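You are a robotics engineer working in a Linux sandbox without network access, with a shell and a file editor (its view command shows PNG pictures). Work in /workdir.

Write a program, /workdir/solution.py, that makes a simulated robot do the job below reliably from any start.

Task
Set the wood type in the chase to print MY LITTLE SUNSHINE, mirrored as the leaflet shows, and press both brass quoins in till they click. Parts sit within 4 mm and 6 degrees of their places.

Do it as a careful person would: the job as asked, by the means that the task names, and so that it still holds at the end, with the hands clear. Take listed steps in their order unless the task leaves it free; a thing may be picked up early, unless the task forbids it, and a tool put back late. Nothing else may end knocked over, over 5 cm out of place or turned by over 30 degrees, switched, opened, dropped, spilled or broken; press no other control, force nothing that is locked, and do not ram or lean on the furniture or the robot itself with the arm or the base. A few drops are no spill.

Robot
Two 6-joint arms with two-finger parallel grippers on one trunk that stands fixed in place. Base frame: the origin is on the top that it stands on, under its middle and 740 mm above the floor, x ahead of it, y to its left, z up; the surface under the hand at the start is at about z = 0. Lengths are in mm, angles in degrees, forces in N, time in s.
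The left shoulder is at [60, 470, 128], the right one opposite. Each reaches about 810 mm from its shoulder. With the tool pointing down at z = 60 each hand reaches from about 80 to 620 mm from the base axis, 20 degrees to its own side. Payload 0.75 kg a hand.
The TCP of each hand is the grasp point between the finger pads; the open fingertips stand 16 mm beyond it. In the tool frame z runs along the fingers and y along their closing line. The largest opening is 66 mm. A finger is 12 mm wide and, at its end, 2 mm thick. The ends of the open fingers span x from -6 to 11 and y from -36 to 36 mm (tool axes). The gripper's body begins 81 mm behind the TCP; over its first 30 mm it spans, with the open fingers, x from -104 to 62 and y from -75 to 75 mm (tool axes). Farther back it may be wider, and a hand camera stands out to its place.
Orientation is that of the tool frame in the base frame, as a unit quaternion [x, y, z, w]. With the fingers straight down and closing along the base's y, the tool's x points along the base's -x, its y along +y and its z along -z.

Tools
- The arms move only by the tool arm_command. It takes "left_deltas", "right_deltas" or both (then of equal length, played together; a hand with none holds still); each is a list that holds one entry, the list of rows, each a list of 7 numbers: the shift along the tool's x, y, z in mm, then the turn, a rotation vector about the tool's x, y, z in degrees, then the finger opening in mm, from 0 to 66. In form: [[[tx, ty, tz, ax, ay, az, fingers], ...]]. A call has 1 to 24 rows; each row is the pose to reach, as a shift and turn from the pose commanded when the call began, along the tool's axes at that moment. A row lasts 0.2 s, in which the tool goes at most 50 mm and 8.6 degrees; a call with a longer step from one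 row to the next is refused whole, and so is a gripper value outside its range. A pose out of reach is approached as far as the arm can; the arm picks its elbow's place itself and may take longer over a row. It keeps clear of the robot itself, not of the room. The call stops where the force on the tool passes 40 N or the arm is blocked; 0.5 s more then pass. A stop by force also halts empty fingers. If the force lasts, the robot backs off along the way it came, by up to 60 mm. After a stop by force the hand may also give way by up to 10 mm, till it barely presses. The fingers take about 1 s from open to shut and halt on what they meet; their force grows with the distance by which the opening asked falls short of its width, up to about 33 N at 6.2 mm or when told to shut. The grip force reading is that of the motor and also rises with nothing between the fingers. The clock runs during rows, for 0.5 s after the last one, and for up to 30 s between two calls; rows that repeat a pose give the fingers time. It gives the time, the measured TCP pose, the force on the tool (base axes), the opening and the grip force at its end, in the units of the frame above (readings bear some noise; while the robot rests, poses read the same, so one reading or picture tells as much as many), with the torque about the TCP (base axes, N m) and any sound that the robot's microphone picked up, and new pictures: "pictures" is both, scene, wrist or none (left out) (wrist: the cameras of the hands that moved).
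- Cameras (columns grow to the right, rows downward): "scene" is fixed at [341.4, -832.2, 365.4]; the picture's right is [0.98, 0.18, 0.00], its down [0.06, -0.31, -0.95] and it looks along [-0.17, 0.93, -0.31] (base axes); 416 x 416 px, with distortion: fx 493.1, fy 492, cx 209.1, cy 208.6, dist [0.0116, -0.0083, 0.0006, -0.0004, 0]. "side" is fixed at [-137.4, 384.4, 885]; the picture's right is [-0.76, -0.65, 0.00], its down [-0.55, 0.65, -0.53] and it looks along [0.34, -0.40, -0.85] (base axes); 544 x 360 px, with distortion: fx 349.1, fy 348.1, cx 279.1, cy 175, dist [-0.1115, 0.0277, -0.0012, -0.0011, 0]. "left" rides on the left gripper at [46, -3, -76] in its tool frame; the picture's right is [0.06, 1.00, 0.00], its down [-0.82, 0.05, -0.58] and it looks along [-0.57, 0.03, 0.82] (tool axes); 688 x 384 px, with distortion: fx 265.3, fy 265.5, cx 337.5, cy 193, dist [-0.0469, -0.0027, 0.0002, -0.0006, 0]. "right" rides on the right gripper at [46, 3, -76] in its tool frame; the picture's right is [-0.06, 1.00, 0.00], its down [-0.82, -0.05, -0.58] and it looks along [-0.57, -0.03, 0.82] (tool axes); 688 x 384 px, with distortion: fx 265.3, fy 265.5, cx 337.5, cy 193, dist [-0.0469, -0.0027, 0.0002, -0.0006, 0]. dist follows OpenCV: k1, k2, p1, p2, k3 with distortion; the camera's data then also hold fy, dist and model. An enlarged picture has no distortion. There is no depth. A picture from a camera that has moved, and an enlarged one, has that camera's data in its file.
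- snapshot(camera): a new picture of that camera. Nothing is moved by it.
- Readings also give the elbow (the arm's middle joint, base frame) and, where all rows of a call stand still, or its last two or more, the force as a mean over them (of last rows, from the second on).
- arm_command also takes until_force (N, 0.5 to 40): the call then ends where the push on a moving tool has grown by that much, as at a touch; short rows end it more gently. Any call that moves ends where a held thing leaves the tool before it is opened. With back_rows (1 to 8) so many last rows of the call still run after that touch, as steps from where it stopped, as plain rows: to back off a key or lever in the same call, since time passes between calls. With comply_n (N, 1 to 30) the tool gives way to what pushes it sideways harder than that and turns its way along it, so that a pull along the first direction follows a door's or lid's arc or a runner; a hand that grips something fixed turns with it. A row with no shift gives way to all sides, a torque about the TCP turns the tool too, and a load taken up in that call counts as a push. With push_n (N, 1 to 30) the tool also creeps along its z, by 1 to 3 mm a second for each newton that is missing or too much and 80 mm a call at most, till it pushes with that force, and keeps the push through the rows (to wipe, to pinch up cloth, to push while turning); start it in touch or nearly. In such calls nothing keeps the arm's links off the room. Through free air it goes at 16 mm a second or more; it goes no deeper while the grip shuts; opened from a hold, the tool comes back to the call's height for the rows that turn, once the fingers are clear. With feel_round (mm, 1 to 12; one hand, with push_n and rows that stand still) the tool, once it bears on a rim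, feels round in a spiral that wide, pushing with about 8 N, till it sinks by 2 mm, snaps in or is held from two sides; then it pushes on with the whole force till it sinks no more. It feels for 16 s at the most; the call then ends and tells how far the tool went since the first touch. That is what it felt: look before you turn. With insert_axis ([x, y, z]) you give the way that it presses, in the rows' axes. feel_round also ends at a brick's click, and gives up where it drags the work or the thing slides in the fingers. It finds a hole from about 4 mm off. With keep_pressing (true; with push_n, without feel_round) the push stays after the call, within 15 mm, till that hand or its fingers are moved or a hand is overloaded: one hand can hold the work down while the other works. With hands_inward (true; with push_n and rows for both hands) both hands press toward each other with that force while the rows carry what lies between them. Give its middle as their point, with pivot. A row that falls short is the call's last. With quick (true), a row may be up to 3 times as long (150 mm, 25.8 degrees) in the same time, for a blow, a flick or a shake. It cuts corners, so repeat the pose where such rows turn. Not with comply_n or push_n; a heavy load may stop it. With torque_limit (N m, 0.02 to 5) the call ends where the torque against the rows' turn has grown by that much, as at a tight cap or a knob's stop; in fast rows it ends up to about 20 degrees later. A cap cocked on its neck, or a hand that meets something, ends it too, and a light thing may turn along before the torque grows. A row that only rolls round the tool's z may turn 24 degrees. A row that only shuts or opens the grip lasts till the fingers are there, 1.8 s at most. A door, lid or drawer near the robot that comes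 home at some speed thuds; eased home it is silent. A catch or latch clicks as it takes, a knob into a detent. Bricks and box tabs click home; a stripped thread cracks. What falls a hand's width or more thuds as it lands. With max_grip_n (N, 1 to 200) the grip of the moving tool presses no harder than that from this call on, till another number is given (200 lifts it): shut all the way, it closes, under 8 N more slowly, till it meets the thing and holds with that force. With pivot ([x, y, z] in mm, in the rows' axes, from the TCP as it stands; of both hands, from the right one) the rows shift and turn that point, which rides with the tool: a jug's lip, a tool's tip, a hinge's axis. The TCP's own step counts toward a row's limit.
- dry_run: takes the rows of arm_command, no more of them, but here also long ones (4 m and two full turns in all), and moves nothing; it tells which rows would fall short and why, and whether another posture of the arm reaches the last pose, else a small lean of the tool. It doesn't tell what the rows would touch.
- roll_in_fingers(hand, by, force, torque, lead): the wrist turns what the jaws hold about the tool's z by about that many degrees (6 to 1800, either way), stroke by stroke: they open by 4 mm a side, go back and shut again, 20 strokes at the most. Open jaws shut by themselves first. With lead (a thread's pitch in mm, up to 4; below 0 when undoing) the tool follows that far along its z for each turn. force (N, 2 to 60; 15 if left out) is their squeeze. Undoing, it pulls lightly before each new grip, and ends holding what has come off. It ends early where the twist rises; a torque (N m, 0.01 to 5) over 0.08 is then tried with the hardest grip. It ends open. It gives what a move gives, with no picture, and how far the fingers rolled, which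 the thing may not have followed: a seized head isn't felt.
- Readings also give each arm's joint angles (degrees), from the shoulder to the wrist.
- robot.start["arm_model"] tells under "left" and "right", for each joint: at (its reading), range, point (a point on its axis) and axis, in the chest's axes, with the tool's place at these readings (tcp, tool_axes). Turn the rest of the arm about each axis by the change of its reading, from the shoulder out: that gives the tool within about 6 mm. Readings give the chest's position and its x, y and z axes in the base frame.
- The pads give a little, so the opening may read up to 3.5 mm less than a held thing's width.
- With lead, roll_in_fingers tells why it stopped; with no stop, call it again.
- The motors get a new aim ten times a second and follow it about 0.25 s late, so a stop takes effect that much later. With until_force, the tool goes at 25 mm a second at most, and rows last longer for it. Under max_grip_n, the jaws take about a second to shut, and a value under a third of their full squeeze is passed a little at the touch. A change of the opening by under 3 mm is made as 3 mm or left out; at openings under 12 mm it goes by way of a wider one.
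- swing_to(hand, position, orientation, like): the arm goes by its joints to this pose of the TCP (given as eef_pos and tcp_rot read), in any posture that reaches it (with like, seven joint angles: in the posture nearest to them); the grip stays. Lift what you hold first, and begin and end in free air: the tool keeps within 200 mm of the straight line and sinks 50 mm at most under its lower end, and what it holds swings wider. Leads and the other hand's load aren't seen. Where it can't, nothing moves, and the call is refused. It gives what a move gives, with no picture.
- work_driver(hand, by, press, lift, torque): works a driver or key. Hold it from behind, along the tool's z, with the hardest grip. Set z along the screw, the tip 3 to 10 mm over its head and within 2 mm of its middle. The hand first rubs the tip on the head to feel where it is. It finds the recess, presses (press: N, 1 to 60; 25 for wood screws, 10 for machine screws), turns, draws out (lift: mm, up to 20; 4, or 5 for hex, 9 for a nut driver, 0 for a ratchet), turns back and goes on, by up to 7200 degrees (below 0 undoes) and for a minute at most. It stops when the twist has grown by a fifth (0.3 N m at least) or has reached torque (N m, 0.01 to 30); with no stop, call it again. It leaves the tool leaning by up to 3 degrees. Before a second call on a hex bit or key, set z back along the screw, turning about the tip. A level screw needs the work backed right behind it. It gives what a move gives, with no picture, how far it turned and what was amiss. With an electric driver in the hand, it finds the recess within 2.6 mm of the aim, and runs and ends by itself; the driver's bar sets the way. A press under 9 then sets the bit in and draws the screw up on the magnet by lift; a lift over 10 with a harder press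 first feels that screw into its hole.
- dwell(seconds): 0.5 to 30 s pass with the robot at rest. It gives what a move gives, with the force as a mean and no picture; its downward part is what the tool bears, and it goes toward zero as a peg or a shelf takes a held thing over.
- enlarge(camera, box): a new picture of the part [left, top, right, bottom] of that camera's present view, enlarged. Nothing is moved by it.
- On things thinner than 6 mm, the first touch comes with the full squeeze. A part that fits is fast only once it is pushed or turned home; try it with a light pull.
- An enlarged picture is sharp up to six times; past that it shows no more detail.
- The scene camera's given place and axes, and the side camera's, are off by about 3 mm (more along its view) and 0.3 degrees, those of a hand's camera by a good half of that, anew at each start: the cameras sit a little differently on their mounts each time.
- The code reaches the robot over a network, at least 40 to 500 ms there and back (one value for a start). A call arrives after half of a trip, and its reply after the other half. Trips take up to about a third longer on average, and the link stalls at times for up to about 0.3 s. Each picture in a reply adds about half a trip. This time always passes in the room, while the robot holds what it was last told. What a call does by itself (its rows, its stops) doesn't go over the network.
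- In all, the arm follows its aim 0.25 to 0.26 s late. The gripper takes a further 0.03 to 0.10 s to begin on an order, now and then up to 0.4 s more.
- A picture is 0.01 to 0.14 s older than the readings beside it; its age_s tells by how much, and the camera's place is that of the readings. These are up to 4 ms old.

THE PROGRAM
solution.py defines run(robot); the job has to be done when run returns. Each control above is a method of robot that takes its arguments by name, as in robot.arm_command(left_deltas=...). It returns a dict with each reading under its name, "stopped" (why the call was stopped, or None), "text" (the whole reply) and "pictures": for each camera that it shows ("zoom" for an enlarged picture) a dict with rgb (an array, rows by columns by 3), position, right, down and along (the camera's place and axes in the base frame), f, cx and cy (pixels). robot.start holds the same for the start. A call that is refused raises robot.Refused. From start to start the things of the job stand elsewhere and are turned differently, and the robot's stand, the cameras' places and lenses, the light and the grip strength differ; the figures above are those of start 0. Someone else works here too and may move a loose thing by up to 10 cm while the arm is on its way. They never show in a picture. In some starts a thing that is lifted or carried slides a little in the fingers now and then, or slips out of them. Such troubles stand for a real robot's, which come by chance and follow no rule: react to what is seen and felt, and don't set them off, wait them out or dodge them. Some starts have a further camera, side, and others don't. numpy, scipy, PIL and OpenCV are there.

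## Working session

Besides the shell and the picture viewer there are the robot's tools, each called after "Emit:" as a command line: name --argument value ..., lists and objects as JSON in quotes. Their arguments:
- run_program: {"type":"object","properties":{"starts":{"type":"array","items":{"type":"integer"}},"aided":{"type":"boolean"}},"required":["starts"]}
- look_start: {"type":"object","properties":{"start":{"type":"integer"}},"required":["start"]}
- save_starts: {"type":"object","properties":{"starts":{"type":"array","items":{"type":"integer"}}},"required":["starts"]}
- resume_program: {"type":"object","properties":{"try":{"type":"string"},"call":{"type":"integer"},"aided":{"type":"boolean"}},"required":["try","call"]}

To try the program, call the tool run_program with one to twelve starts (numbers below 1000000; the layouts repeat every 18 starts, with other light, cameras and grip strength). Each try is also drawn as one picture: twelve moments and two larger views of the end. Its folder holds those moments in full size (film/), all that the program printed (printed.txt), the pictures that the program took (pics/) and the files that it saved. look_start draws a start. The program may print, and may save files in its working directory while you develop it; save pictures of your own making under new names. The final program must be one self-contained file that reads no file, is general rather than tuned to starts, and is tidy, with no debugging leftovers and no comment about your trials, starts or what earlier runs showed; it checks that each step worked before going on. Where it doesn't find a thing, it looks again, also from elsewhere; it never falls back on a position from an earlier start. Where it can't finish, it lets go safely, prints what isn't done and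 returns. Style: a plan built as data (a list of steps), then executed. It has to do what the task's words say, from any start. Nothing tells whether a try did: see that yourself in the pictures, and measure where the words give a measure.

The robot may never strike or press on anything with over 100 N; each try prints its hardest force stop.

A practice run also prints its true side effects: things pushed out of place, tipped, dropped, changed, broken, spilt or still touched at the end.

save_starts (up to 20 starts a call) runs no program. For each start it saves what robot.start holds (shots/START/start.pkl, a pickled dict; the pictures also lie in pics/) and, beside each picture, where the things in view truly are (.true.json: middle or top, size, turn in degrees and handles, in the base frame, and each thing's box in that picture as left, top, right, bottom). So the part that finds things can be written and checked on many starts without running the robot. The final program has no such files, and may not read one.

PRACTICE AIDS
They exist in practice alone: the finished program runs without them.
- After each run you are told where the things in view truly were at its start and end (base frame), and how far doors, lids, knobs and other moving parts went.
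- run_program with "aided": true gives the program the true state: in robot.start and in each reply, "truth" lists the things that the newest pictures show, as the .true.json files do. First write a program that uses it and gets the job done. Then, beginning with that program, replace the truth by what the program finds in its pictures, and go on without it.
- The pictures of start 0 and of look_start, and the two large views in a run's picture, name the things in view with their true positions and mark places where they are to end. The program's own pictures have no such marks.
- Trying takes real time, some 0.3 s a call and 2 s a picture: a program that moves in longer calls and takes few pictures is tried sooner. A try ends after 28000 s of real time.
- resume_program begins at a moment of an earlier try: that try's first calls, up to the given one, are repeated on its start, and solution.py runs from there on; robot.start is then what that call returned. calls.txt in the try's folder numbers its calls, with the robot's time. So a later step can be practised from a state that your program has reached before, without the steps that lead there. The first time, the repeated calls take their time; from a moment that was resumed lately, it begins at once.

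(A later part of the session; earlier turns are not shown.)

```bash
cd /workdir; cat src/i_job.py
```

```text
# ======================================================================================
# The job
# ======================================================================================

ROWS = [["M", "Y", "blank", "L", "I", "T", "T", "L", "E", "quoin"],
        ["S", "U", "N", "S", "H", "I", "N", "E", "heart", "quoin"]]
NEEDED = Counter(sum(ROWS, []))
SPARES = Counter(name for name in SHAPES if name not in NEEDED)
IN_ROW = rot(Z * -90)           # a set part's axes in the chase: the top of its letter points away
GRIP_FORCE = 22
PRESS_FORCES, PRESS_OPENING = (12, 17, 22, 27, 27), 12


class Job(Planner):
    """Sets the type and locks it."""

    def __init__(self, robot):
        super().__init__(robot)
        self.lost_at = None         # where a part was last missed or dropped
        self.puzzles = []           # boxes whose marks didn't show, each with whether all its sides are bare
        self.clicked = set()

    # ---------------------------------------------------------------- stock

    def missing(self, wanted=NEEDED):
        return wanted - Counter(part.kind.name for part in self.bench.parts if part.kind)

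    def take_stock(self):
        self.survey(lambda: len(self.bench.parts) >= (NEEDED + SPARES).total())
        self.identify_all()

    def identify_all(self):
        """Names the boxes that have no name yet, for as long as parts are missing."""
        while self.missing():
            boxes = [box for box in self.bench.loose
                     if box.kind is None and not any(overlap(box, other) for other, _ in self.puzzles)]
            if not boxes:
                return
            box, bare = self.identify(min(boxes, key=lambda box: box.T[1, 3] * -self.working.sign))
            blank = bare and self.missing()["blank"] and same_shape(box, KINDS["blank"])
            if blank:
                self.bench.forget(box)
                self.bench.loose.append(blank)
            elif box and box.kind is None:
                self.puzzles.append((box, bare))

    def rename_surplus(self, kind):
        """If more parts bear a name than there are such, takes one of them for the kind that is missing."""
        surplus = Counter(part.kind.name for part in self.bench.parts if part.kind) - NEEDED - SPARES
        suspects = [part for part in self.bench.loose if part.kind and surplus[part.kind.name]
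                    and part.kind.relief == kind.relief > 0 and abs(part.half - kind.half).max() < 1.6]
        if suspects:
            part = min(suspects, key=lambda part: (part.T[2, 2] > 0.5) + self.random.random())
            self.bench.forget(part)
            self.bench.loose.append(part._replace(kind=kind, half=kind.half))

    def puzzle_moves(self, doubt):
        """Moves that lay a box whose marks don't show where it can be seen from all sides, or on another side.

        Unless there is much doubt, the box has to be of the size of a part that is missing."""
        for box in sorted(self.bench.loose, key=lambda box: self.bench.on_chase(box) - box.share):
            bare = [bare for puzzle, bare in self.puzzles if box.kind is None and overlap(box, puzzle)]
            likely = any(same_shape(box, KINDS[name]) for name in self.missing())
            if bare and (likely or (doubt > 2 and self.bench.beyond_mat(box.T[:3, 3]) < 100)):
                if move := (bare[-1] and self.tip_move(box)) or self.shift_move(box):
                    yield box, move

    def turn_puzzles(self, found, doubt):
        """Makes such moves till found() says so."""
        for _ in range(5):
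            box, move = next(self.puzzle_moves(doubt), (None, None))
            if move is None:
                break
            self.handle(box, move)
            if found():
                return
        self.puzzles = []

    def find(self, name, near):
        """A loose part of that name: one that stands if there is one, else the nearest. Searches if need be."""

        def known():
            return [part for part in self.bench.loose if part.kind is KINDS[name]]

        def found():
            if not known():
                self.identify_all()
            if not known():
                self.rename_surplus(KINDS[name])
            return bool(known())

        for doubt in (0, 1, 2, 2, 3):
            if not found() and self.lost_at is not None:
                self.survey(found, self.lost_at, max(doubt, 1))
            if not found() and not self.missing(SPARES):
                self.turn_puzzles(found, doubt)
            if not found():
                self.survey(found, None, doubt)
            if not found() and doubt > 1:
                self.turn_puzzles(found, doubt)
        if not found():
            raise Unfinished(f"no {name} was found")
        return min(known(), key=lambda part: np.linalg.norm(part.T[:3, 3] - near) - 500 * part.T[2, 2])

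    # ---------------------------------------------------------------- handling

    def handle(self, part, move, row=None):
        """Carries out a move, to its site or into a row, as far as that goes."""
        goal = part.T @ move.grasp
        try:
            if self.pick(part, move):
                if move.site is None:
                    self.insert(move, row)
                else:
                    goal = move.site @ move.grasp
                    self.put_down(move)
        except Stopped as stop:
            print(f"A move was stopped and is begun anew: {stop}")
            self.clear_hand()
        self.tries.append((move.arm, goal))

    def clear_hand(self):
        """Gets the working hand into free air, and lays down what it still holds."""
        arm = self.working
        for _ in range(3):
            self.lost_at = carry(arm.T, FINGERTIP) * (1, 1, 0)
            arm.recover()
            if not (arm.held and grips(arm, arm.held, inv(arm.held.T))):
                arm.held = None
                return
            self.measure_held(arm)
            grasp = inv(arm.held.T)
            hold = 0, arm.q, Move(arm, grasp, width_held(arm.held, grasp) + 12, None)
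            move = self.interim_move(arm.held, arm.T[:3, 3], [hold], SIDES)
            if move:
                with contextlib.suppress(Stopped):
                    return self.put_down(move)
        raise Unfinished("a part couldn't be laid down")

    def pick(self, part, move):
        """Looks at a part once more, takes it and lifts it. False if it wasn't as expected."""
        arm = move.arm
        self.travel(arm, hover(part.T @ move.grasp), WIDE_OPEN)
        seen, _ = self.observe(arm, part.T[:3, 3], part)
        if seen is None or seen.kind is not part.kind:
            self.lost_at = part.T[:3, 3]
            return False
        if part.kind and part.kind.symmetric and seen.T[:3, 0] @ part.T[:3, 0] < 0:
            self.bench.forget(seen)
            seen = seen._replace(T=seen.T @ pose(R=rot(Z * 180)))
            self.bench.loose.append(seen)
        if (apart(part.T, seen.T) > (7, 12)).any() or abs(seen.half - part.half).max() > 0.7:
            return False
        T = seen.T @ move.grasp
        arm.glide(shifted(T, Z * 18), grip=move.opening)
        arm.settle(shifted(T, Z * 18), (1.5, 1.5, 4), 2)
        arm.glide(T, step=8)
        arm.settle(T, 1.2, 3)
        arm.relax()
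        middle = carry(inv(arm.T), seen.T[:3, 3])
        arm.send([arm.aim] * 2, 0, max_grip_n=GRIP_FORCE)
        if not grips(arm, part, move.grasp):
            if part.kind is None:
                self.bench.forget(seen)
            self.let_go(arm, move.opening)
            return False
        self.bench.forget(seen)
        arm.held = seen._replace(T=pose(middle * (1, 0, 1), move.grasp[:3, :3].T))
        arm.glide(shifted(T, Z * 8), self.raised(arm, T), step=12, rest=0)
        return True

    def let_go(self, arm, opening):
        """Opens the fingers and rises clear."""
        arm.relax()
        arm.held = None
        arm.send([arm.aim], opening)
        arm.glide(shifted(arm.T, Z * 14), shifted(arm.T, Z * 55), step=14)

    def measure_held(self, arm):
        """Finds how the part really sits in the fingers."""
        held = arm.held
        if not grips(arm, held, inv(held.T)):
            raise Stopped("the part has left the fingers")
        view = arm.zoom(carry(arm.T, held.T[:3, 3]), 56)
        view.T = view.mount
        middle, across = held.T[:3, 3], abs(held.T[1, :3]) > 0.7
        boxes = [(rot(Y * turn) @ held.T[:3, :3], held.half, middle[2] + depth)
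                 for turn in range(-30, 31, 3) for depth in (-4, 0, 4, 8)]
        guesses = [held.T] + [T for _, T, _ in search_boxes(view, middle, 8, boxes, 3)]
        best = best_fit(view, guesses, held, np.r_[np.where(across, 2, 3), np.where(across, 5, 0.8)])
        if best and best.share + best.match > 0.6:
            arm.held = best

    def put_down(self, move):
        """Carries the held part to its site, sets it down and looks how it came to rest."""
        arm = move.arm
        self.travel(arm, self.raised(arm, move.site @ move.grasp))
        self.measure_held(arm)
        part, T = arm.held._replace(T=move.site), move.site @ inv(arm.held.T)
        if self.fits(arm, T, move.opening, room=-2) is None:
            T = move.site @ move.grasp
            T = shifted(T, Z * (MAT_TOP - carry(T @ arm.held.T, CORNERS * part.half)[:, 2].min()))
        arm.glide(shifted(T, Z * 5), step=12)
        arm.settle(shifted(T, Z * 5), 2, 2)
        arm.glide(shifted(T, -Z), step=3)
        arm.relax()
        arm.held = None
        self.bench.loose.append(part)
        arm.send([arm.aim], move.opening)
        arm.glide(shifted(T, Z * 18))
        arm.glide(hover(T), step=14, grip=WIDE_OPEN)
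        if self.observe(arm, move.site[:3, 3], part, 14)[0] is None:
            self.lost_at = move.site[:3, 3]

    # ---------------------------------------------------------------- the rows

    def next_slot(self, row):
        """A row's next place in the chase's frame, beside the last part as that really stands."""
        parts = self.bench.rows[row]
        play = (inv(self.bench.chase) @ parts[-1].T - tight_slot(row, len(parts) - 1))[1, 3] if parts else 0
        return shifted(tight_slot(row, len(parts)), Y * max(play, -1))

    def follow_chase(self, arm):
        """Looks for the whole chase from where the hand is, and tells whether it has been moved."""
        seen = sight_chase(arm.snapshot(), 0.55)
        if seen is None or (apart(seen.T, on_table(seen.T)) > (2.5, 1.4)).any():
            return False
        moved = (apart(self.bench.chase, on_table(seen.T)) > (2.5, 1.2)).any()
        if moved:
            self.bench.move_chase(on_table(seen.T))
        return moved

    def see_chase(self, arm, at_end):
        """The chase's pose as the hand that holds a part above it sees it. Along the rows, only near their end."""
        view, chase, T = arm.snapshot(), self.bench.chase, arm.T
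        view.blockers = self.bench.blockers(chase[:3, 3], 200)
        view.blockers.append(part_box(arm.held._replace(T=view.tool @ arm.held.T)))
        seen = fit_chase(view, chase, (4, 3, 2.1, 1.5, 1.2), (2, 2 if at_end else 0.05, 0.5, 0.1, 0.2, 0.5))
        if seen and seen.share > 0.5 and seen.count > 60:
            return seen.T
        arm.glide(shifted(T, Z * 90))
        if self.follow_chase(arm):
            raise Stopped("the chase has been moved")
        arm.glide(T)
        return chase

    def insert(self, move, row):
        """Sets the held part into its row. It goes in on a lean, low edge first, and is swept to that wall."""
        arm, kind, number = move.arm, move.arm.held.kind, len(self.bench.rows[row])
        slot, last, clicks = self.next_slot(row), number == len(ROWS[row]) - 1, arm.clicks
        foot, tight = slot[:3, 3] - Z * kind.half[2], tight_slot(row, number)[1, 3] - slot[1, 3]
        self.travel(arm, self.raised(arm, self.bench.chase @ shifted(slot, Y * 4) @ move.grasp))
        for side in (1, -1, 1):
            self.measure_held(arm)
            chase = self.see_chase(arm, last)

            def tool(x, y, z, lean=0):
                placed = pose(foot + (side * x, y, z), rot(Y * side * lean)) @ pose(-foot) @ slot
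                return chase @ placed @ inv(arm.held.T)

            arm.glide(tool(-2.5, 4, 28, 6))
            arm.settle(tool(-2.5, 4, 28, 6), (2, 1.5, 3), 3)
            arm.glide(tool(-2.5, 4, 13, 6), step=6)
            y = tight + 1.4 if last else 4
            if last:
                arm.glide(tool(-2.5, tight - 1.5, 13, 6), step=2)
            arm.settle(tool(-2.5, y, 13, 6), (1.2, 0.7 if last else 1.5, 2.5), 4)
            arm.glide(tool(-2.5, y, 5, 6), tool(3, y, 4, 6), tool(1.5, y, -1.5, 2), tool(0, y, -2), step=2.5)
            if carry(inv(chase) @ arm.T @ arm.held.T, -Z * kind.half[2])[2] < SEAT + 4:
                break
            arm.glide(tool(0, y, 20), tool(0, 4, 34), step=10)
        if not last:
            arm.glide(tool(0, min(tight, 0) - 2.5, -0.5), step=2)
        part = arm.held._replace(T=self.bench.chase @ inv(chase) @ arm.T @ arm.held.T)
        self.let_go(arm, move.opening)
        if last and arm.clicks > clicks:
            self.clicked.add(row)
        self.check_set(arm, row, part)

    def check_set(self, arm, row, part):
        """Looks whether a part that was let go sits in its row; else it is a loose one again."""
        number = len(self.bench.rows[row])
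        for arm in itertools.chain([arm], itertools.islice(self.look_over(part.T[:3, 3]), 2)):
            seen = self.see_in_row(arm, row, number)
            if seen:
                return self.add_to_row(row, seen)
        if self.observe(arm, part.T[:3, 3], reach=14)[0] is None:
            self.lost_at = part.T[:3, 3]

    def add_to_row(self, row, part):
        """Notes a part as set. Those before it have been pushed tight by it."""
        bench = self.bench
        bench.loose = [other for other in bench.loose if not overlap(part, other)]
        bench.rows[row] = [other._replace(T=bench.chase @ tight_slot(row, number))
                           for number, other in enumerate(bench.rows[row])] + [part]

    def see_in_row(self, arm, row, number):
        """The part that belongs in a place of a row, if the hand camera shows it sitting there."""
        bench, kind = self.bench, KINDS[ROWS[row][number]]
        slot = bench.chase @ tight_slot(row, number)
        if arm.expect(arm.T).shows(carry(slot, CORNERS * kind.half)).mean() < 0.6:
            return None
        view = arm.zoom(slot[:3, 3])
        view.blockers = [box for box in bench.blockers(slot[:3, 3], 70)
                         if np.linalg.norm(box[0][:3, 3] - slot[:3, 3]) > 9] + [bench.chase_box()]
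        guesses = [slot @ pose(X * shift) for shift in (0, 2, 4, -2, -4)]
        guesses.append(slot @ pose(match_face(view, slot, kind, 8)[1]))
        part = best_fit(view, guesses, Part(kind, slot, kind.half, 0, 0), (2, 1.5, 1.5, 1.5, 1.5, 2))
        if part and sits(part, slot) and (part.match > LEAST_MATCH if kind.marks else part.share > 0.7):
            return rested(view, part, [CHASE_TOP + SEAT])
        return None

    def set_part(self, row, number):
        """Brings a part into its place in a row, by as many moves as that takes."""
        bench, name, self.tries = self.bench, ROWS[row][number], []
        for _ in range(20):
            slot = bench.chase @ self.next_slot(row)
            part = self.find(name, slot[:3, 3])
            strays = [other for other in bench.loose if other.kind and other is not part and bench.on_chase(other)]
            if sits(part, bench.chase @ tight_slot(row, number)):
                self.add_to_row(row, part)
            elif move := strays and self.shift_move(strays[0]):
                self.handle(strays[0], move)
            elif move := self.next_move(part, slot):
                self.handle(part, move, row)
            elif self.tries:
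                self.tries = []
            else:
                raise Unfinished(f"no hand can take the {name}")
            if len(bench.rows[row]) > number:
                self.lost_at = None
                return
        raise Unfinished(f"the {name} didn't go into its place")

    def astray(self):
        """The places (row, number) of the set parts that don't show there, from whichever side they are looked at."""
        bench, wrong = self.bench, []
        places = [(row, number) for row, parts in enumerate(bench.rows) for number in range(len(parts))]
        while places:
            first = min(places, key=lambda place: abs(place[1] - 5))
            for arm in itertools.islice(self.look_over((bench.chase @ tight_slot(*first))[:3, 3], 110), 4):
                self.follow_chase(arm)
                places = [place for place in places if not self.see_in_row(arm, *place)]
                if first not in places:
                    break
            else:
                places.remove(first)
                wrong.append(first)
        return sorted(wrong)

    def mend_rows(self):
        """Looks over the set type. From a part on that is out of place, its row is set anew."""
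        bench, places = self.bench, self.astray()
        for row, parts in enumerate(list(bench.rows)):
            wrong = [number for its_row, number in places if its_row == row]
            if wrong:
                bench.rows[row], self.lost_at = parts[:wrong[0]], parts[wrong[0]].T[:3, 3]
                bench.loose += [part for number, part in enumerate(parts) if number > wrong[0] and number not in wrong]
                for number in range(wrong[0], len(parts)):
                    self.set_part(row, number)

    def press_poses(self, top):
        """The arms and poses by which the fingertips bear on a point, one on each side of its row; the best first."""
        options = []
        for arm, yaw in itertools.product(self.arms, (90, 270)):
            R = self.bench.chase[:3, :3] @ hand_down(yaw)
            T = pose(top - R @ FINGERTIP, R)
            q = arm.reach(shifted(T, Z * 45))
            if q is not None:
                options.append((self.effort(arm, q) + 5 * strain(arm, q), arm, T))
        return [option[1:] for option in sorted(options, key=lambda option: option[0])]

    def press_quoin(self, arm, T, row):
        """Presses a quoin down, harder each time, till it clicks. The fingers stand apart, so that it can't tip."""
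        quoin, clicks = self.bench.rows[row][-1], arm.clicks
        self.travel(arm, hover(T), WIDE_OPEN)
        seen = self.see_in_row(arm, row, len(ROWS[row]) - 1) or quoin
        T = shifted(T, (seen.T - quoin.T)[:3, 3] * (1, 1, 0))
        arm.glide(shifted(T, Z * 30), grip=PRESS_OPENING, rest=5)
        arm.glide(shifted(T, Z * 6), step=12)
        arm.settle(shifted(T, Z * 6), (1.2, 1.2, 2), 4)
        arm.glide(shifted(T, -Z * 2), step=3)
        for force in PRESS_FORCES:
            if arm.clicks == clicks:
                arm.press(force, carry(T, FINGERTIP))

    def lock(self, row):
        """Presses a row's quoin in. Each time that it doesn't click, the posture or the spot is another."""
        quoin = self.bench.rows[row][-1]
        for aside in (0, 2, -2, 0):
            for arm, T in self.press_poses(carry(quoin.T, (aside, 0, quoin.half[2]))):
                if row in self.clicked:
                    return
                clicks = arm.clicks
                try:
                    self.press_quoin(arm, T, row)
                except Stopped as stop:
                    print(f"A press was stopped and is begun anew: {stop}")
                self.working.recover()
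                if arm.clicks > clicks:
                    self.clicked.add(row)
        if row not in self.clicked:
            raise Unfinished("the quoin didn't click")

    def proofread(self):
        """Looks over the locked type once more."""
        places = self.astray()
        if places:
            raise Unfinished("not seen in place: " + ", ".join(f"{ROWS[row][n]} in row {row + 1}" for row, n in places))

    def retire(self):
        """Lays down what a hand still holds and takes the hands clear, as far as that can be done."""
        with contextlib.suppress(Unfinished, Stopped, self.robot.Refused):
            if self.working:
                self.clear_hand()
            self.park()


def tight_slot(row, number):
    """A part's pose in the chase's frame when its row is pushed tight."""
    *before, kind = (KINDS[name] for name in ROWS[row][:number + 1])
    along = sum(2 * other.half[0] for other in before) + kind.half[0] - CHASE_INNER_HALF[1]
    return pose((CHANNELS[row][0], along, SEAT + kind.half[2]), IN_ROW)


def sits(part, slot):
    """Whether a part stands down in its channel, the right way round, at about a slot."""
    offs = [unscrew(inv(slot) @ part.T @ pose(R=rot(Z * turn))) for turn in (0, 180 * part.kind.symmetric)]
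    return any((abs(off + (0.5, 0, 1, 0, 0, 0)) < (7, 3, 5, 5, 5, 5)).all() for off in offs)


def grips(arm, part, grasp):
    """Whether the fingers' opening agrees with the part that they are to hold."""
    return -4.5 < arm.opening - width_held(part, grasp) < 2


def build_plan():
    """The job as a list of steps: what each is called, what does it, and with what."""
    rows = list(enumerate(ROWS))
    return [("find the chase and gauge the arms", Job.calibrate, ()),
            ("find the parts", Job.take_stock, ()),
            *((f"set {name} in row {row + 1}", Job.set_part, (row, number))
              for row, names in rows for number, name in enumerate(names[:-1])),
            ("look over the type", Job.mend_rows, ()),
            *((f"set the quoin of row {row + 1}", Job.set_part, (row, len(names) - 1)) for row, names in rows),
            *((f"press the quoin of row {row + 1} in", Job.lock, (row,)) for row, _ in rows),
            ("proofread", Job.proofread, ()),
            ("take the hands clear", Job.park, ())]


def run(robot):
    job, plan = Job(robot), build_plan()
    for number, (title, action, arguments) in enumerate(plan):
        try:
            action(job, *arguments)
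        except Exception as trouble:        # whatever ends the job, the hands let go and move clear
            job.retire()
            print(f"Not done ({trouble}): " + "; ".join(step[0] for step in plan[number:]))
            return
    print("All steps are done.")
```

```bash
cd /workdir; cat src/0_head.py src/f_bench.py src/h_job.py
```

```text
"""Sets MY LITTLE SUNSHINE in wood type and locks both rows with the brass quoins."""

import contextlib
import copy
import itertools
from collections import Counter, namedtuple
from functools import cached_property

import cv2
import numpy as np
from numpy.lib.stride_tricks import sliding_window_view
from scipy.spatial.transform import Rotation

# The chase's frame: origin in the middle of the furniture's top, x away from the robot,
# y along the rows toward their quoins.
CHASE_TOP = 18.0
CHASE_HALF, CHASE_INNER_HALF = (53.75, 110.0), (43.85, 100.0)
FRAME_HEIGHT, FRAME_LIP = 9.0, 0.7
CHANNELS = [(24.0, 57.2), (-24.0, 64.2)]        # the middle and the far end of each
CHANNEL_HALF, CHANNEL_DEPTH = 11.45, 8.0

# Each kind of part: its width, the height of its body, how far the dark marks on its face stand
# out, and their outlines in 0.1 mm, mirrored as they are on the block.
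PART_LENGTH = 22.0
SHAPES = {
    "M": (19, 21.5, 1.5, "-79,79 -79,-79 -39,-79 -39,10 -17,-79 17,-79 39,10 39,-79 79,-79 79,79 22,79 0,-14 -22,79"),
    "Y": (18, 21.5, 1.5, "-74,79 -22,-15 -22,-79 22,-79 22,-15 74,79 26,79 0,34 -26,79"),
    "L": (14, 21.5, 1.5, "56,79 11,79 11,-37 -56,-37 -56,-79 56,-79"),
    "I": (12, 21.5, 1.5, "-22,79 -22,-79 22,-79 22,79"),
    "T": (16, 21.5, 1.5, "-66,79 -66,38 -22,38 -22,-79 22,-79 22,38 66,38 66,79"),
    "E": (15, 21.5, 1.5, "-59,79 -59,41 15,41 15,19 -46,19 -46,-19 15,-19 15,-41 -59,-41 -59,-79 59,-79 59,79"),
    "S": (15, 21.5, 1.5, "-20,79 -41,69 -55,54 -59,27 -21,25 -15,39 0,43 15,38 13,28 -36,13 -53,-1 -60,-18 "
                         "-57,-46 -45,-66 -20,-79 20,-79 41,-69 55,-54 59,-27 21,-25 15,-39 0,-43 -15,-38 "
                         "-13,-28 36,-13 53,1 60,18 57,46 45,66 20,79"),
    "U": (16, 21.5, 1.5, "-66,79 -66,-28 -57,-55 -41,-70 -17,-79 17,-79 41,-70 57,-55 66,-28 66,79 23,79 "
                         "23,-25 10,-40 -10,-40 -23,-25 -23,79"),
    "N": (17, 21.5, 1.5, "-68,79 -68,-79 -29,-79 26,-11 26,-79 68,-79 68,79 29,79 -26,11 -26,79"),
    "H": (17, 21.5, 1.5, "67,79 23,79 23,21 -23,21 -23,79 -67,79 -67,-79 -23,-79 -23,-21 23,-21 23,-79 67,-79"),
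    "heart": (21, 21.5, 1.5, "-54,77 -74,65 -88,38 -80,8 -58,-19 -27,-46 0,-79 27,-46 58,-19 80,8 88,38 74,65 "
                             "54,77 28,77 13,68 0,54 -13,68 -28,77"),
    "O": (17, 21.5, 1.5, "-17,79 -45,66 -61,48 -71,18 -71,-18 -61,-48 -45,-66 -17,-79 17,-79 45,-66 61,-48 71,-18 "
                         "71,18 61,48 45,66 17,79; -9,39 9,39 25,22 25,-22 9,-39 -9,-39 -25,-22 -25,22"),
    "R": (16, 21.5, 1.5, "-28,79 -49,70 -63,46 -63,21 -57,5 -40,-15 -65,-79 -20,-79 2,-25 21,-25 21,-79 64,-79 "
                         "64,79; -19,31 -8,41 19,41 19,15 -11,15"),
    "A": (18, 21.5, 1.5, "-25,79 -74,-79 -30,-79 -23,-58 23,-58 30,-79 74,-79 25,79; 0,22 12,-20 -12,-20"),
    "blank": (14, 20.0, 0.0, ""),
    "quoin": (16, 20.0, 0.0, "-44,90 -44,-90 -36,-90 -36,90; -4,90 -4,-90 4,-90 4,90; 36,90 36,-90 44,-90 44,90"),
}


# ======================================================================================
# The bench: what stands where, and what room there is
# ======================================================================================

MAT_TOP = 7.0
MAT_MIDDLE, MAT_HALF = np.array([67.0, 0]), np.array([155.0, 335.0])      # in the chase's frame
LEAFLET = pose((242, 0, -CHASE_TOP), rot(Y * 32)) @ pose((40, 0, 150)), np.array([40.0, 222, 170])
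SEAT = -CHANNEL_DEPTH

# The robot's post and the feet of its arms: pose, half sizes, and a radius that rounds them in x and y.
ROBOT_SOLIDS = [(pose(), (0, 0, 45), 52), (pose(), (0, 0, 110), 38),
                (pose((0, 0, 80), rot(Y * -27)) @ pose(Z * 250), (0, 0, 250), 30)]
POST = [(T, np.add(half, (radius, radius, 0)) * (0.85, 0.85, 1)) for T, half, radius in ROBOT_SOLIDS]
for _y in (-470, 470):
    ROBOT_SOLIDS += [(pose((60, _y, 0)), (0, 0, 18), 112), (pose((60, _y, 0)), (0, 0, 170), 68),
                     (pose((-80, _y, 0)), (75, 55, 65), 0), (pose((0, 1.45 * _y, 0)), (900, 100, 900), 0)]


def part_box(part):
    """The pose and half sizes of a part together with its raised marks."""
    relief = Z * (part.kind.relief / 2 if part.kind else 0)
    return part.T @ pose(relief), part.half + relief


def overlap(part, other):
    """Whether two parts lie in each other, so that they can't both be there."""
    return box_distance(other.T, other.half, carry(part.T, CORNERS * part.half * 0.5)).min() < 0


def levelled(T):
    """A pose that is all but level, made level."""
    up = T[:3, :3] @ upward(T)
    return pose(T[:3, 3], turn_onto(up, Z) @ T[:3, :3]) if angle(up, Z) < 6 else T


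def rested(view, part, levels):
    """A part that lies flat, moved along the line of sight toward the level that it is nearest to."""
    T, half = part_box(part._replace(T=levelled(part.T)))
    rise = min((level - (T[2, 3] - abs(T[2, :3]) @ half) for level in levels), key=abs)
    if abs(T[2, :3]).max() < 0.9999 or not -6 < rise < 10:
        return part
    ray = T[:3, 3] - view.eye
    return part._replace(T=shifted(levelled(part.T), (rise - np.clip(0.2 * rise, -0.5, 0.5)) * ray / ray[2]))


class Bench:
    """The chase, the parts that lie about and those that are set."""

    def __init__(self, chase):
        self.chase = chase
        self.home = chase           # where the chase was first found, which also places the mat and the leaflet
        self.loose = []
        self.rows = [[] for _ in CHANNELS]

    @property
    def parts(self):
        return self.loose + sum(self.rows, [])

    def forget(self, part):
        self.loose = [other for other in self.loose if other is not part]

    def move_chase(self, chase):
        """Notes that the chase, with all that is set in it, has got to another pose."""
        self.rows = [[part._replace(T=chase @ inv(self.chase) @ part.T) for part in row] for row in self.rows]
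        self.chase = chase

    def fixtures(self):
        """The robot, the mat, the leaflet, the chase and the wall behind them."""
        mat = self.home @ pose(np.r_[MAT_MIDDLE, -CHASE_TOP])
        return ROBOT_SOLIDS + [(mat, (*MAT_HALF + 2, MAT_TOP), 0), (self.home @ LEAFLET[0], LEAFLET[1], 0),
                               (*self.chase_box(), 0), (self.home @ pose(X * 500), (100, 900, 900), 0)]

    def chase_box(self):
        return self.chase @ pose(Z * -10), np.array([*CHASE_HALF, 10 + FRAME_LIP])

    def on_chase(self, part):
        return box_distance(*self.chase_box(), part.T[:3, 3] * (1, 1, 0)) < 3

    def distance(self, points, without=None):
        """How far each point is from the table and all that stands on it."""
        solids = self.fixtures() + [(*part_box(part), 0) for part in self.parts if part is not without]
        T, half, radius = (np.array(column, float) for column in zip(*solids))
        d = abs((points - T[:, None, :3, 3]) @ T[:, :3, :3]) - half[:, None]
        beside = np.linalg.norm(np.maximum(d[..., :2], 0), axis=-1) + np.minimum(d[..., :2].max(-1), 0)
        d = np.stack([beside - radius[:, None], d[..., 2]], -1)
        outside = np.linalg.norm(np.maximum(d, 0), axis=-1) + np.minimum(d.max(-1), 0)
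        return np.minimum(outside.min(0), points[:, 2])

    def beyond_mat(self, points):
        """How far points lie outside the mat's outline; below zero on it."""
        return (abs(carry(inv(self.home), points)[..., :2] - MAT_MIDDLE) - MAT_HALF).max(-1)

    def room(self, T, opening, without=None):
        """The room to spare around the hand at T. Off the mat its body keeps above whatever may lie there."""
        points, needs = hand_points(opening)
        points = carry(T, points)
        room = self.distance(points, without) - needs
        off_mat = (needs > 5) & (self.beyond_mat(points) > 20)
        return min(room.min(), (points[off_mat, 2] - 50).min(initial=np.inf))

    def levels(self, point):
        """The heights on which something may rest near a point."""
        off_chase = (abs(carry(inv(self.chase), point)[:2]) - CHASE_HALF).max()
        off_mat = self.beyond_mat(point)
        off_type = min((np.linalg.norm((part.T[:3, 3] - point)[:2]) for part in sum(self.rows, [])), default=np.inf)
        levels = {0.0: off_mat > -15, MAT_TOP: off_mat < 15 and off_chase > -15, CHASE_TOP: off_chase < 15,
                  CHASE_TOP + SEAT: off_chase < 0, CHASE_TOP + SEAT + 23: off_type < 25}
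        return [level for level, possible in levels.items() if possible]

    def blockers(self, point, reach, without=None):
        """The boxes that may hide something near a point, a little smaller than they are."""
        boxes = [part_box(part) for part in self.parts
                 if part is not without and np.linalg.norm(part.T[:3, 3] - point) < reach]
        return [(T, half - 0.3) for T, half in boxes]

    def sites(self, near):
        """Free places on the mat, the roomiest first."""
        xs, ys = (np.arange(middle - half + 30, middle + half - 25, 20) for middle, half in zip(MAT_MIDDLE, MAT_HALF))
        points = carry(self.home, grid(xs, ys, MAT_TOP + 11 - CHASE_TOP).reshape(-1, 3))
        room = np.minimum((abs(carry(inv(self.chase), points)[:, :2]) - CHASE_HALF).max(1), 60)
        for other in self.loose:
            room = np.minimum(room, np.linalg.norm((points - other.T[:3, 3])[:, :2], axis=1) - 14)
        merit = np.where(room > 24, room - 0.08 * np.linalg.norm(points - near, axis=1), -np.inf)
        while merit.max() > -np.inf:
            best = points[merit.argmax()]
            merit[np.linalg.norm(points - best, axis=1) < 45] = -np.inf
            yield np.r_[best[:2], MAT_TOP]

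    def may_hold_parts(self, points):
        """Which points of the table are neither under the leaflet nor under the robot."""
        local = carry(inv(self.home), points)
        free = (local[..., 0] < 238) | (abs(local[..., 1]) > 228)
        for x, y, radius in ((0, 0, 60), (60, 470, 115), (60, -470, 115), (-80, 470, 85), (-80, -470, 85)):
            free &= np.hypot(points[..., 0] - x, points[..., 1] - y) > radius
        return free


def corner_terms(view, points):
    """For a grid of points, the direction of the sharp edges that the picture has there."""
    tones = cv2.GaussianBlur(sample(view.tones, view.project(points)) * TONE_WEIGHTS, (0, 0), 0.7)
    gx, gy = cv2.Sobel(tones, -1, 1, 0, scale=1 / 8), cv2.Sobel(tones, -1, 0, 1, scale=1 / 8)
    gx, gy = gx - cv2.blur(gx, (9, 9)), gy - cv2.blur(gy, (9, 9))
    terms = np.dstack([(gx * gx).sum(2), (gx * gy).sum(2), (gy * gy).sum(2)])
    return terms / (terms[..., :1] + terms[..., 2:] + np.float32(0.025 ** 2))


def corner_map(terms, free):
    """How much the free surroundings of each point have edges in more than one direction."""
    counted = cv2.erode(free.astype(np.uint8), np.ones((3, 3)))
    a, b, c = cv2.split(cv2.GaussianBlur(terms * counted[..., None], (0, 0), 7))
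    return (a + c) / 2 - np.hypot((a - c) / 2, b)


# ======================================================================================
# Choosing moves
# ======================================================================================

GRIP_HEIGHT = 12.5              # of the fingers' ends above the foot of a part that stands
SLANTS = (-13, 13, -19, 19, -25, 25, -31, 31)     # of a hand that has no room to come straight down

# One handling of a part: the tool's pose in the part's frame, the opening, and where it goes.
Move = namedtuple("Move", "arm grasp opening site")


def grasps(part, slants):
    """Tool poses in a part's frame: across a level axis, leaning about it by these angles."""
    up = upward(part.T)
    standing = up[2] > 0.5
    tip = up * max(0, (GRIP_HEIGHT if standing else 9) - abs(up) @ part.half)
    for lean, across in itertools.product(slants, SIDES):
        if across @ up == 0:
            # On a narrow block the fingers keep off the side that goes against its neighbour.
            aside = -X * max(0, 8.5 - part.half[0]) * (standing and across[1] != 0)
            along = -rot(across * lean) @ up
            R = np.column_stack([np.cross(across, along), across, along])
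            yield pose(tip + aside - R @ FINGERTIP, R)


def width_held(part, grasp):
    return 2 * abs(grasp[:3, 1]) @ part_box(part)[1]


def hover(T):
    """The pose from which the hand looks at what it is to take at T."""
    return shifted(T @ pose(-Z * 38), Z * 22)


def resting(part, up, site, yaw):
    """The pose of a part that rests at a site with its axis up on top."""
    turn = next(turn for turn in CUBE_TURNS if turn[2] @ up > 0.5)
    middle, half = part_box(part._replace(T=pose()))
    return pose(site + Z * (abs(up) @ half), rot(Z * yaw) @ turn) @ inv(middle)


def strain(arm, q):
    """A cost for postures with the elbow nearly straight, or with little leeway."""
    return max(0, 50 - q[2]) / 10 + max(0, 30 - arm.leeway(q)) / 5


class Planner(Robot):
    """Finds the grasps and sites by which a part can get to its slot."""

    def __init__(self, robot):
        super().__init__(robot)
        self.tries = []             # the arm and the pose of each miss, and each laying down, for the present slot

    def shunned(self, arm, T):
        """Whether an arm has been to a pose twice in vain."""
        return sum(other is arm and (apart(T, at) < 10).all() for other, at in self.tries) > 1

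    def can_leave(self, arm, T):
        """Whether a hand at T can rise from there, and can draw back to look."""
        return arm.reach(shifted(T, Z * 48)) is not None and self.fits(arm, hover(T)) is not None

    def holds(self, part, slants):
        """The ways in which an arm can take a part: the cost, the joints and the move so far."""
        for grasp in grasps(part, slants):
            T, width = part.T @ grasp, width_held(part, grasp)
            for spare in (12, 6):
                if all(self.bench.room(at, width + spare, part) > 0 for at in (T, shifted(T, Z * 18))):
                    for arm in self.arms:
                        q = arm.reach(T) if arm.sign * T[1, 3] > -140 and not self.shunned(arm, T) else None
                        if q is not None and self.can_leave(arm, T):
                            cost = self.effort(arm, q) + (12 - spare) / 2 + strain(arm, q)
                            yield cost, q, Move(arm, grasp, width + spare, None)
                    break

    def tipping_holds(self, part):
        """The holds that allow a quarter turn. The hand can lean farther to its camera's side than to the other."""
        up = upward(part.T)
        return [hold for hold in self.holds(part, (-55, -49, -41, -35, 35, 41, 49, 55))
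                if (up @ hold[2].grasp[:3, 0] > 0) == (angle(-up, hold[2].grasp[:3, 2]) < 45)]

    def direct_move(self, part, slot):
        """The best way to take a standing part straight to its slot, or None."""
        options = []
        if part.T[2, 2] > 0.97:
            for cost, q, move in self.holds(part, [0]):
                if abs(move.grasp[1, 1]) > 0.5:
                    there = [move.arm.reach(shifted(slot @ move.grasp, Z * height)) for height in (0, 42)]
                    if all(joints is not None for joints in there):
                        cost += abs(there[0] - q).max() / 40 + 2 * strain(move.arm, there[1])
                        options.append((cost, move))
        return min(options, key=lambda option: option[0], default=(0, None))[1]

    def interim_move(self, part, near, holds, ups, goes_on=lambda part: True):
        """A move to a free site, with one of these axes up, after which goes_on holds for the part."""
        holds, loose = list(holds), self.bench.loose
        self.bench.forget(part)
        try:
            for site in itertools.islice(self.bench.sites(near), 14):
                options = []
                for (cost, q, move), up, yaw in itertools.product(holds, ups, range(0, 360, 30)):
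                    if up @ move.grasp[:3, 2] < -0.5 and abs(up @ move.grasp[:3, 1]) < 0.2:
                        T = resting(part, up, site, yaw)
                        there = self.fits(move.arm, T @ move.grasp, move.opening, room=1)
                        if there is not None and move.arm.sign * site[1] > -140:
                            cost += abs(there - q).max() / 40 + strain(move.arm, there)
                            options.append((cost, move._replace(site=T)))
                for _, move in sorted(options, key=lambda option: option[0])[:8]:
                    T, moved = move.site @ move.grasp, part._replace(T=move.site)
                    if self.can_leave(move.arm, T) and not self.shunned(move.arm, T) and goes_on(moved):
                        return move
        finally:
            self.bench.loose = loose
        return None

    def shift_move(self, part):
        """A move that takes a part to a free site just as it lies."""
        holds = self.holds(part, (0, *SLANTS))
        return self.interim_move(part, part.T[:3, 3], holds, [upward(part.T)])

    def tip_move(self, part):
        """A move that lays a part on another of its sides."""
        ups = [side for side in SIDES if side @ upward(part.T) == 0]
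        return self.interim_move(part, part.T[:3, 3], self.tipping_holds(part), ups)

    def next_move(self, part, slot):
        """The move that brings a part nearer to its slot: straight there, stood up first, or handed on."""
        up, near = upward(part.T), (part.T[:3, 3] + slot[:3, 3]) / 2

        def can_set(part):
            return self.direct_move(part, slot) is not None

        def righting(part):
            return [hold for hold in self.tipping_holds(part) if hold[2].grasp[2, 2] < 0]

        if up[2] > 0.5:
            return (self.direct_move(part, slot)
                    or self.interim_move(part, near, self.holds(part, [0]), [Z], can_set)
                    or self.interim_move(part, near, self.holds(part, SLANTS), [Z], can_set)
                    or self.shift_move(part))
        if up[2] < -0.5:
            return self.tip_move(part) or self.shift_move(part)
        return (self.interim_move(part, near, righting(part), [Z], can_set)
                or self.interim_move(part, near, righting(part), [Z])
                or self.interim_move(part, near, self.holds(part, (0, -20, 20)), [up], righting)
                or self.shift_move(part))
```

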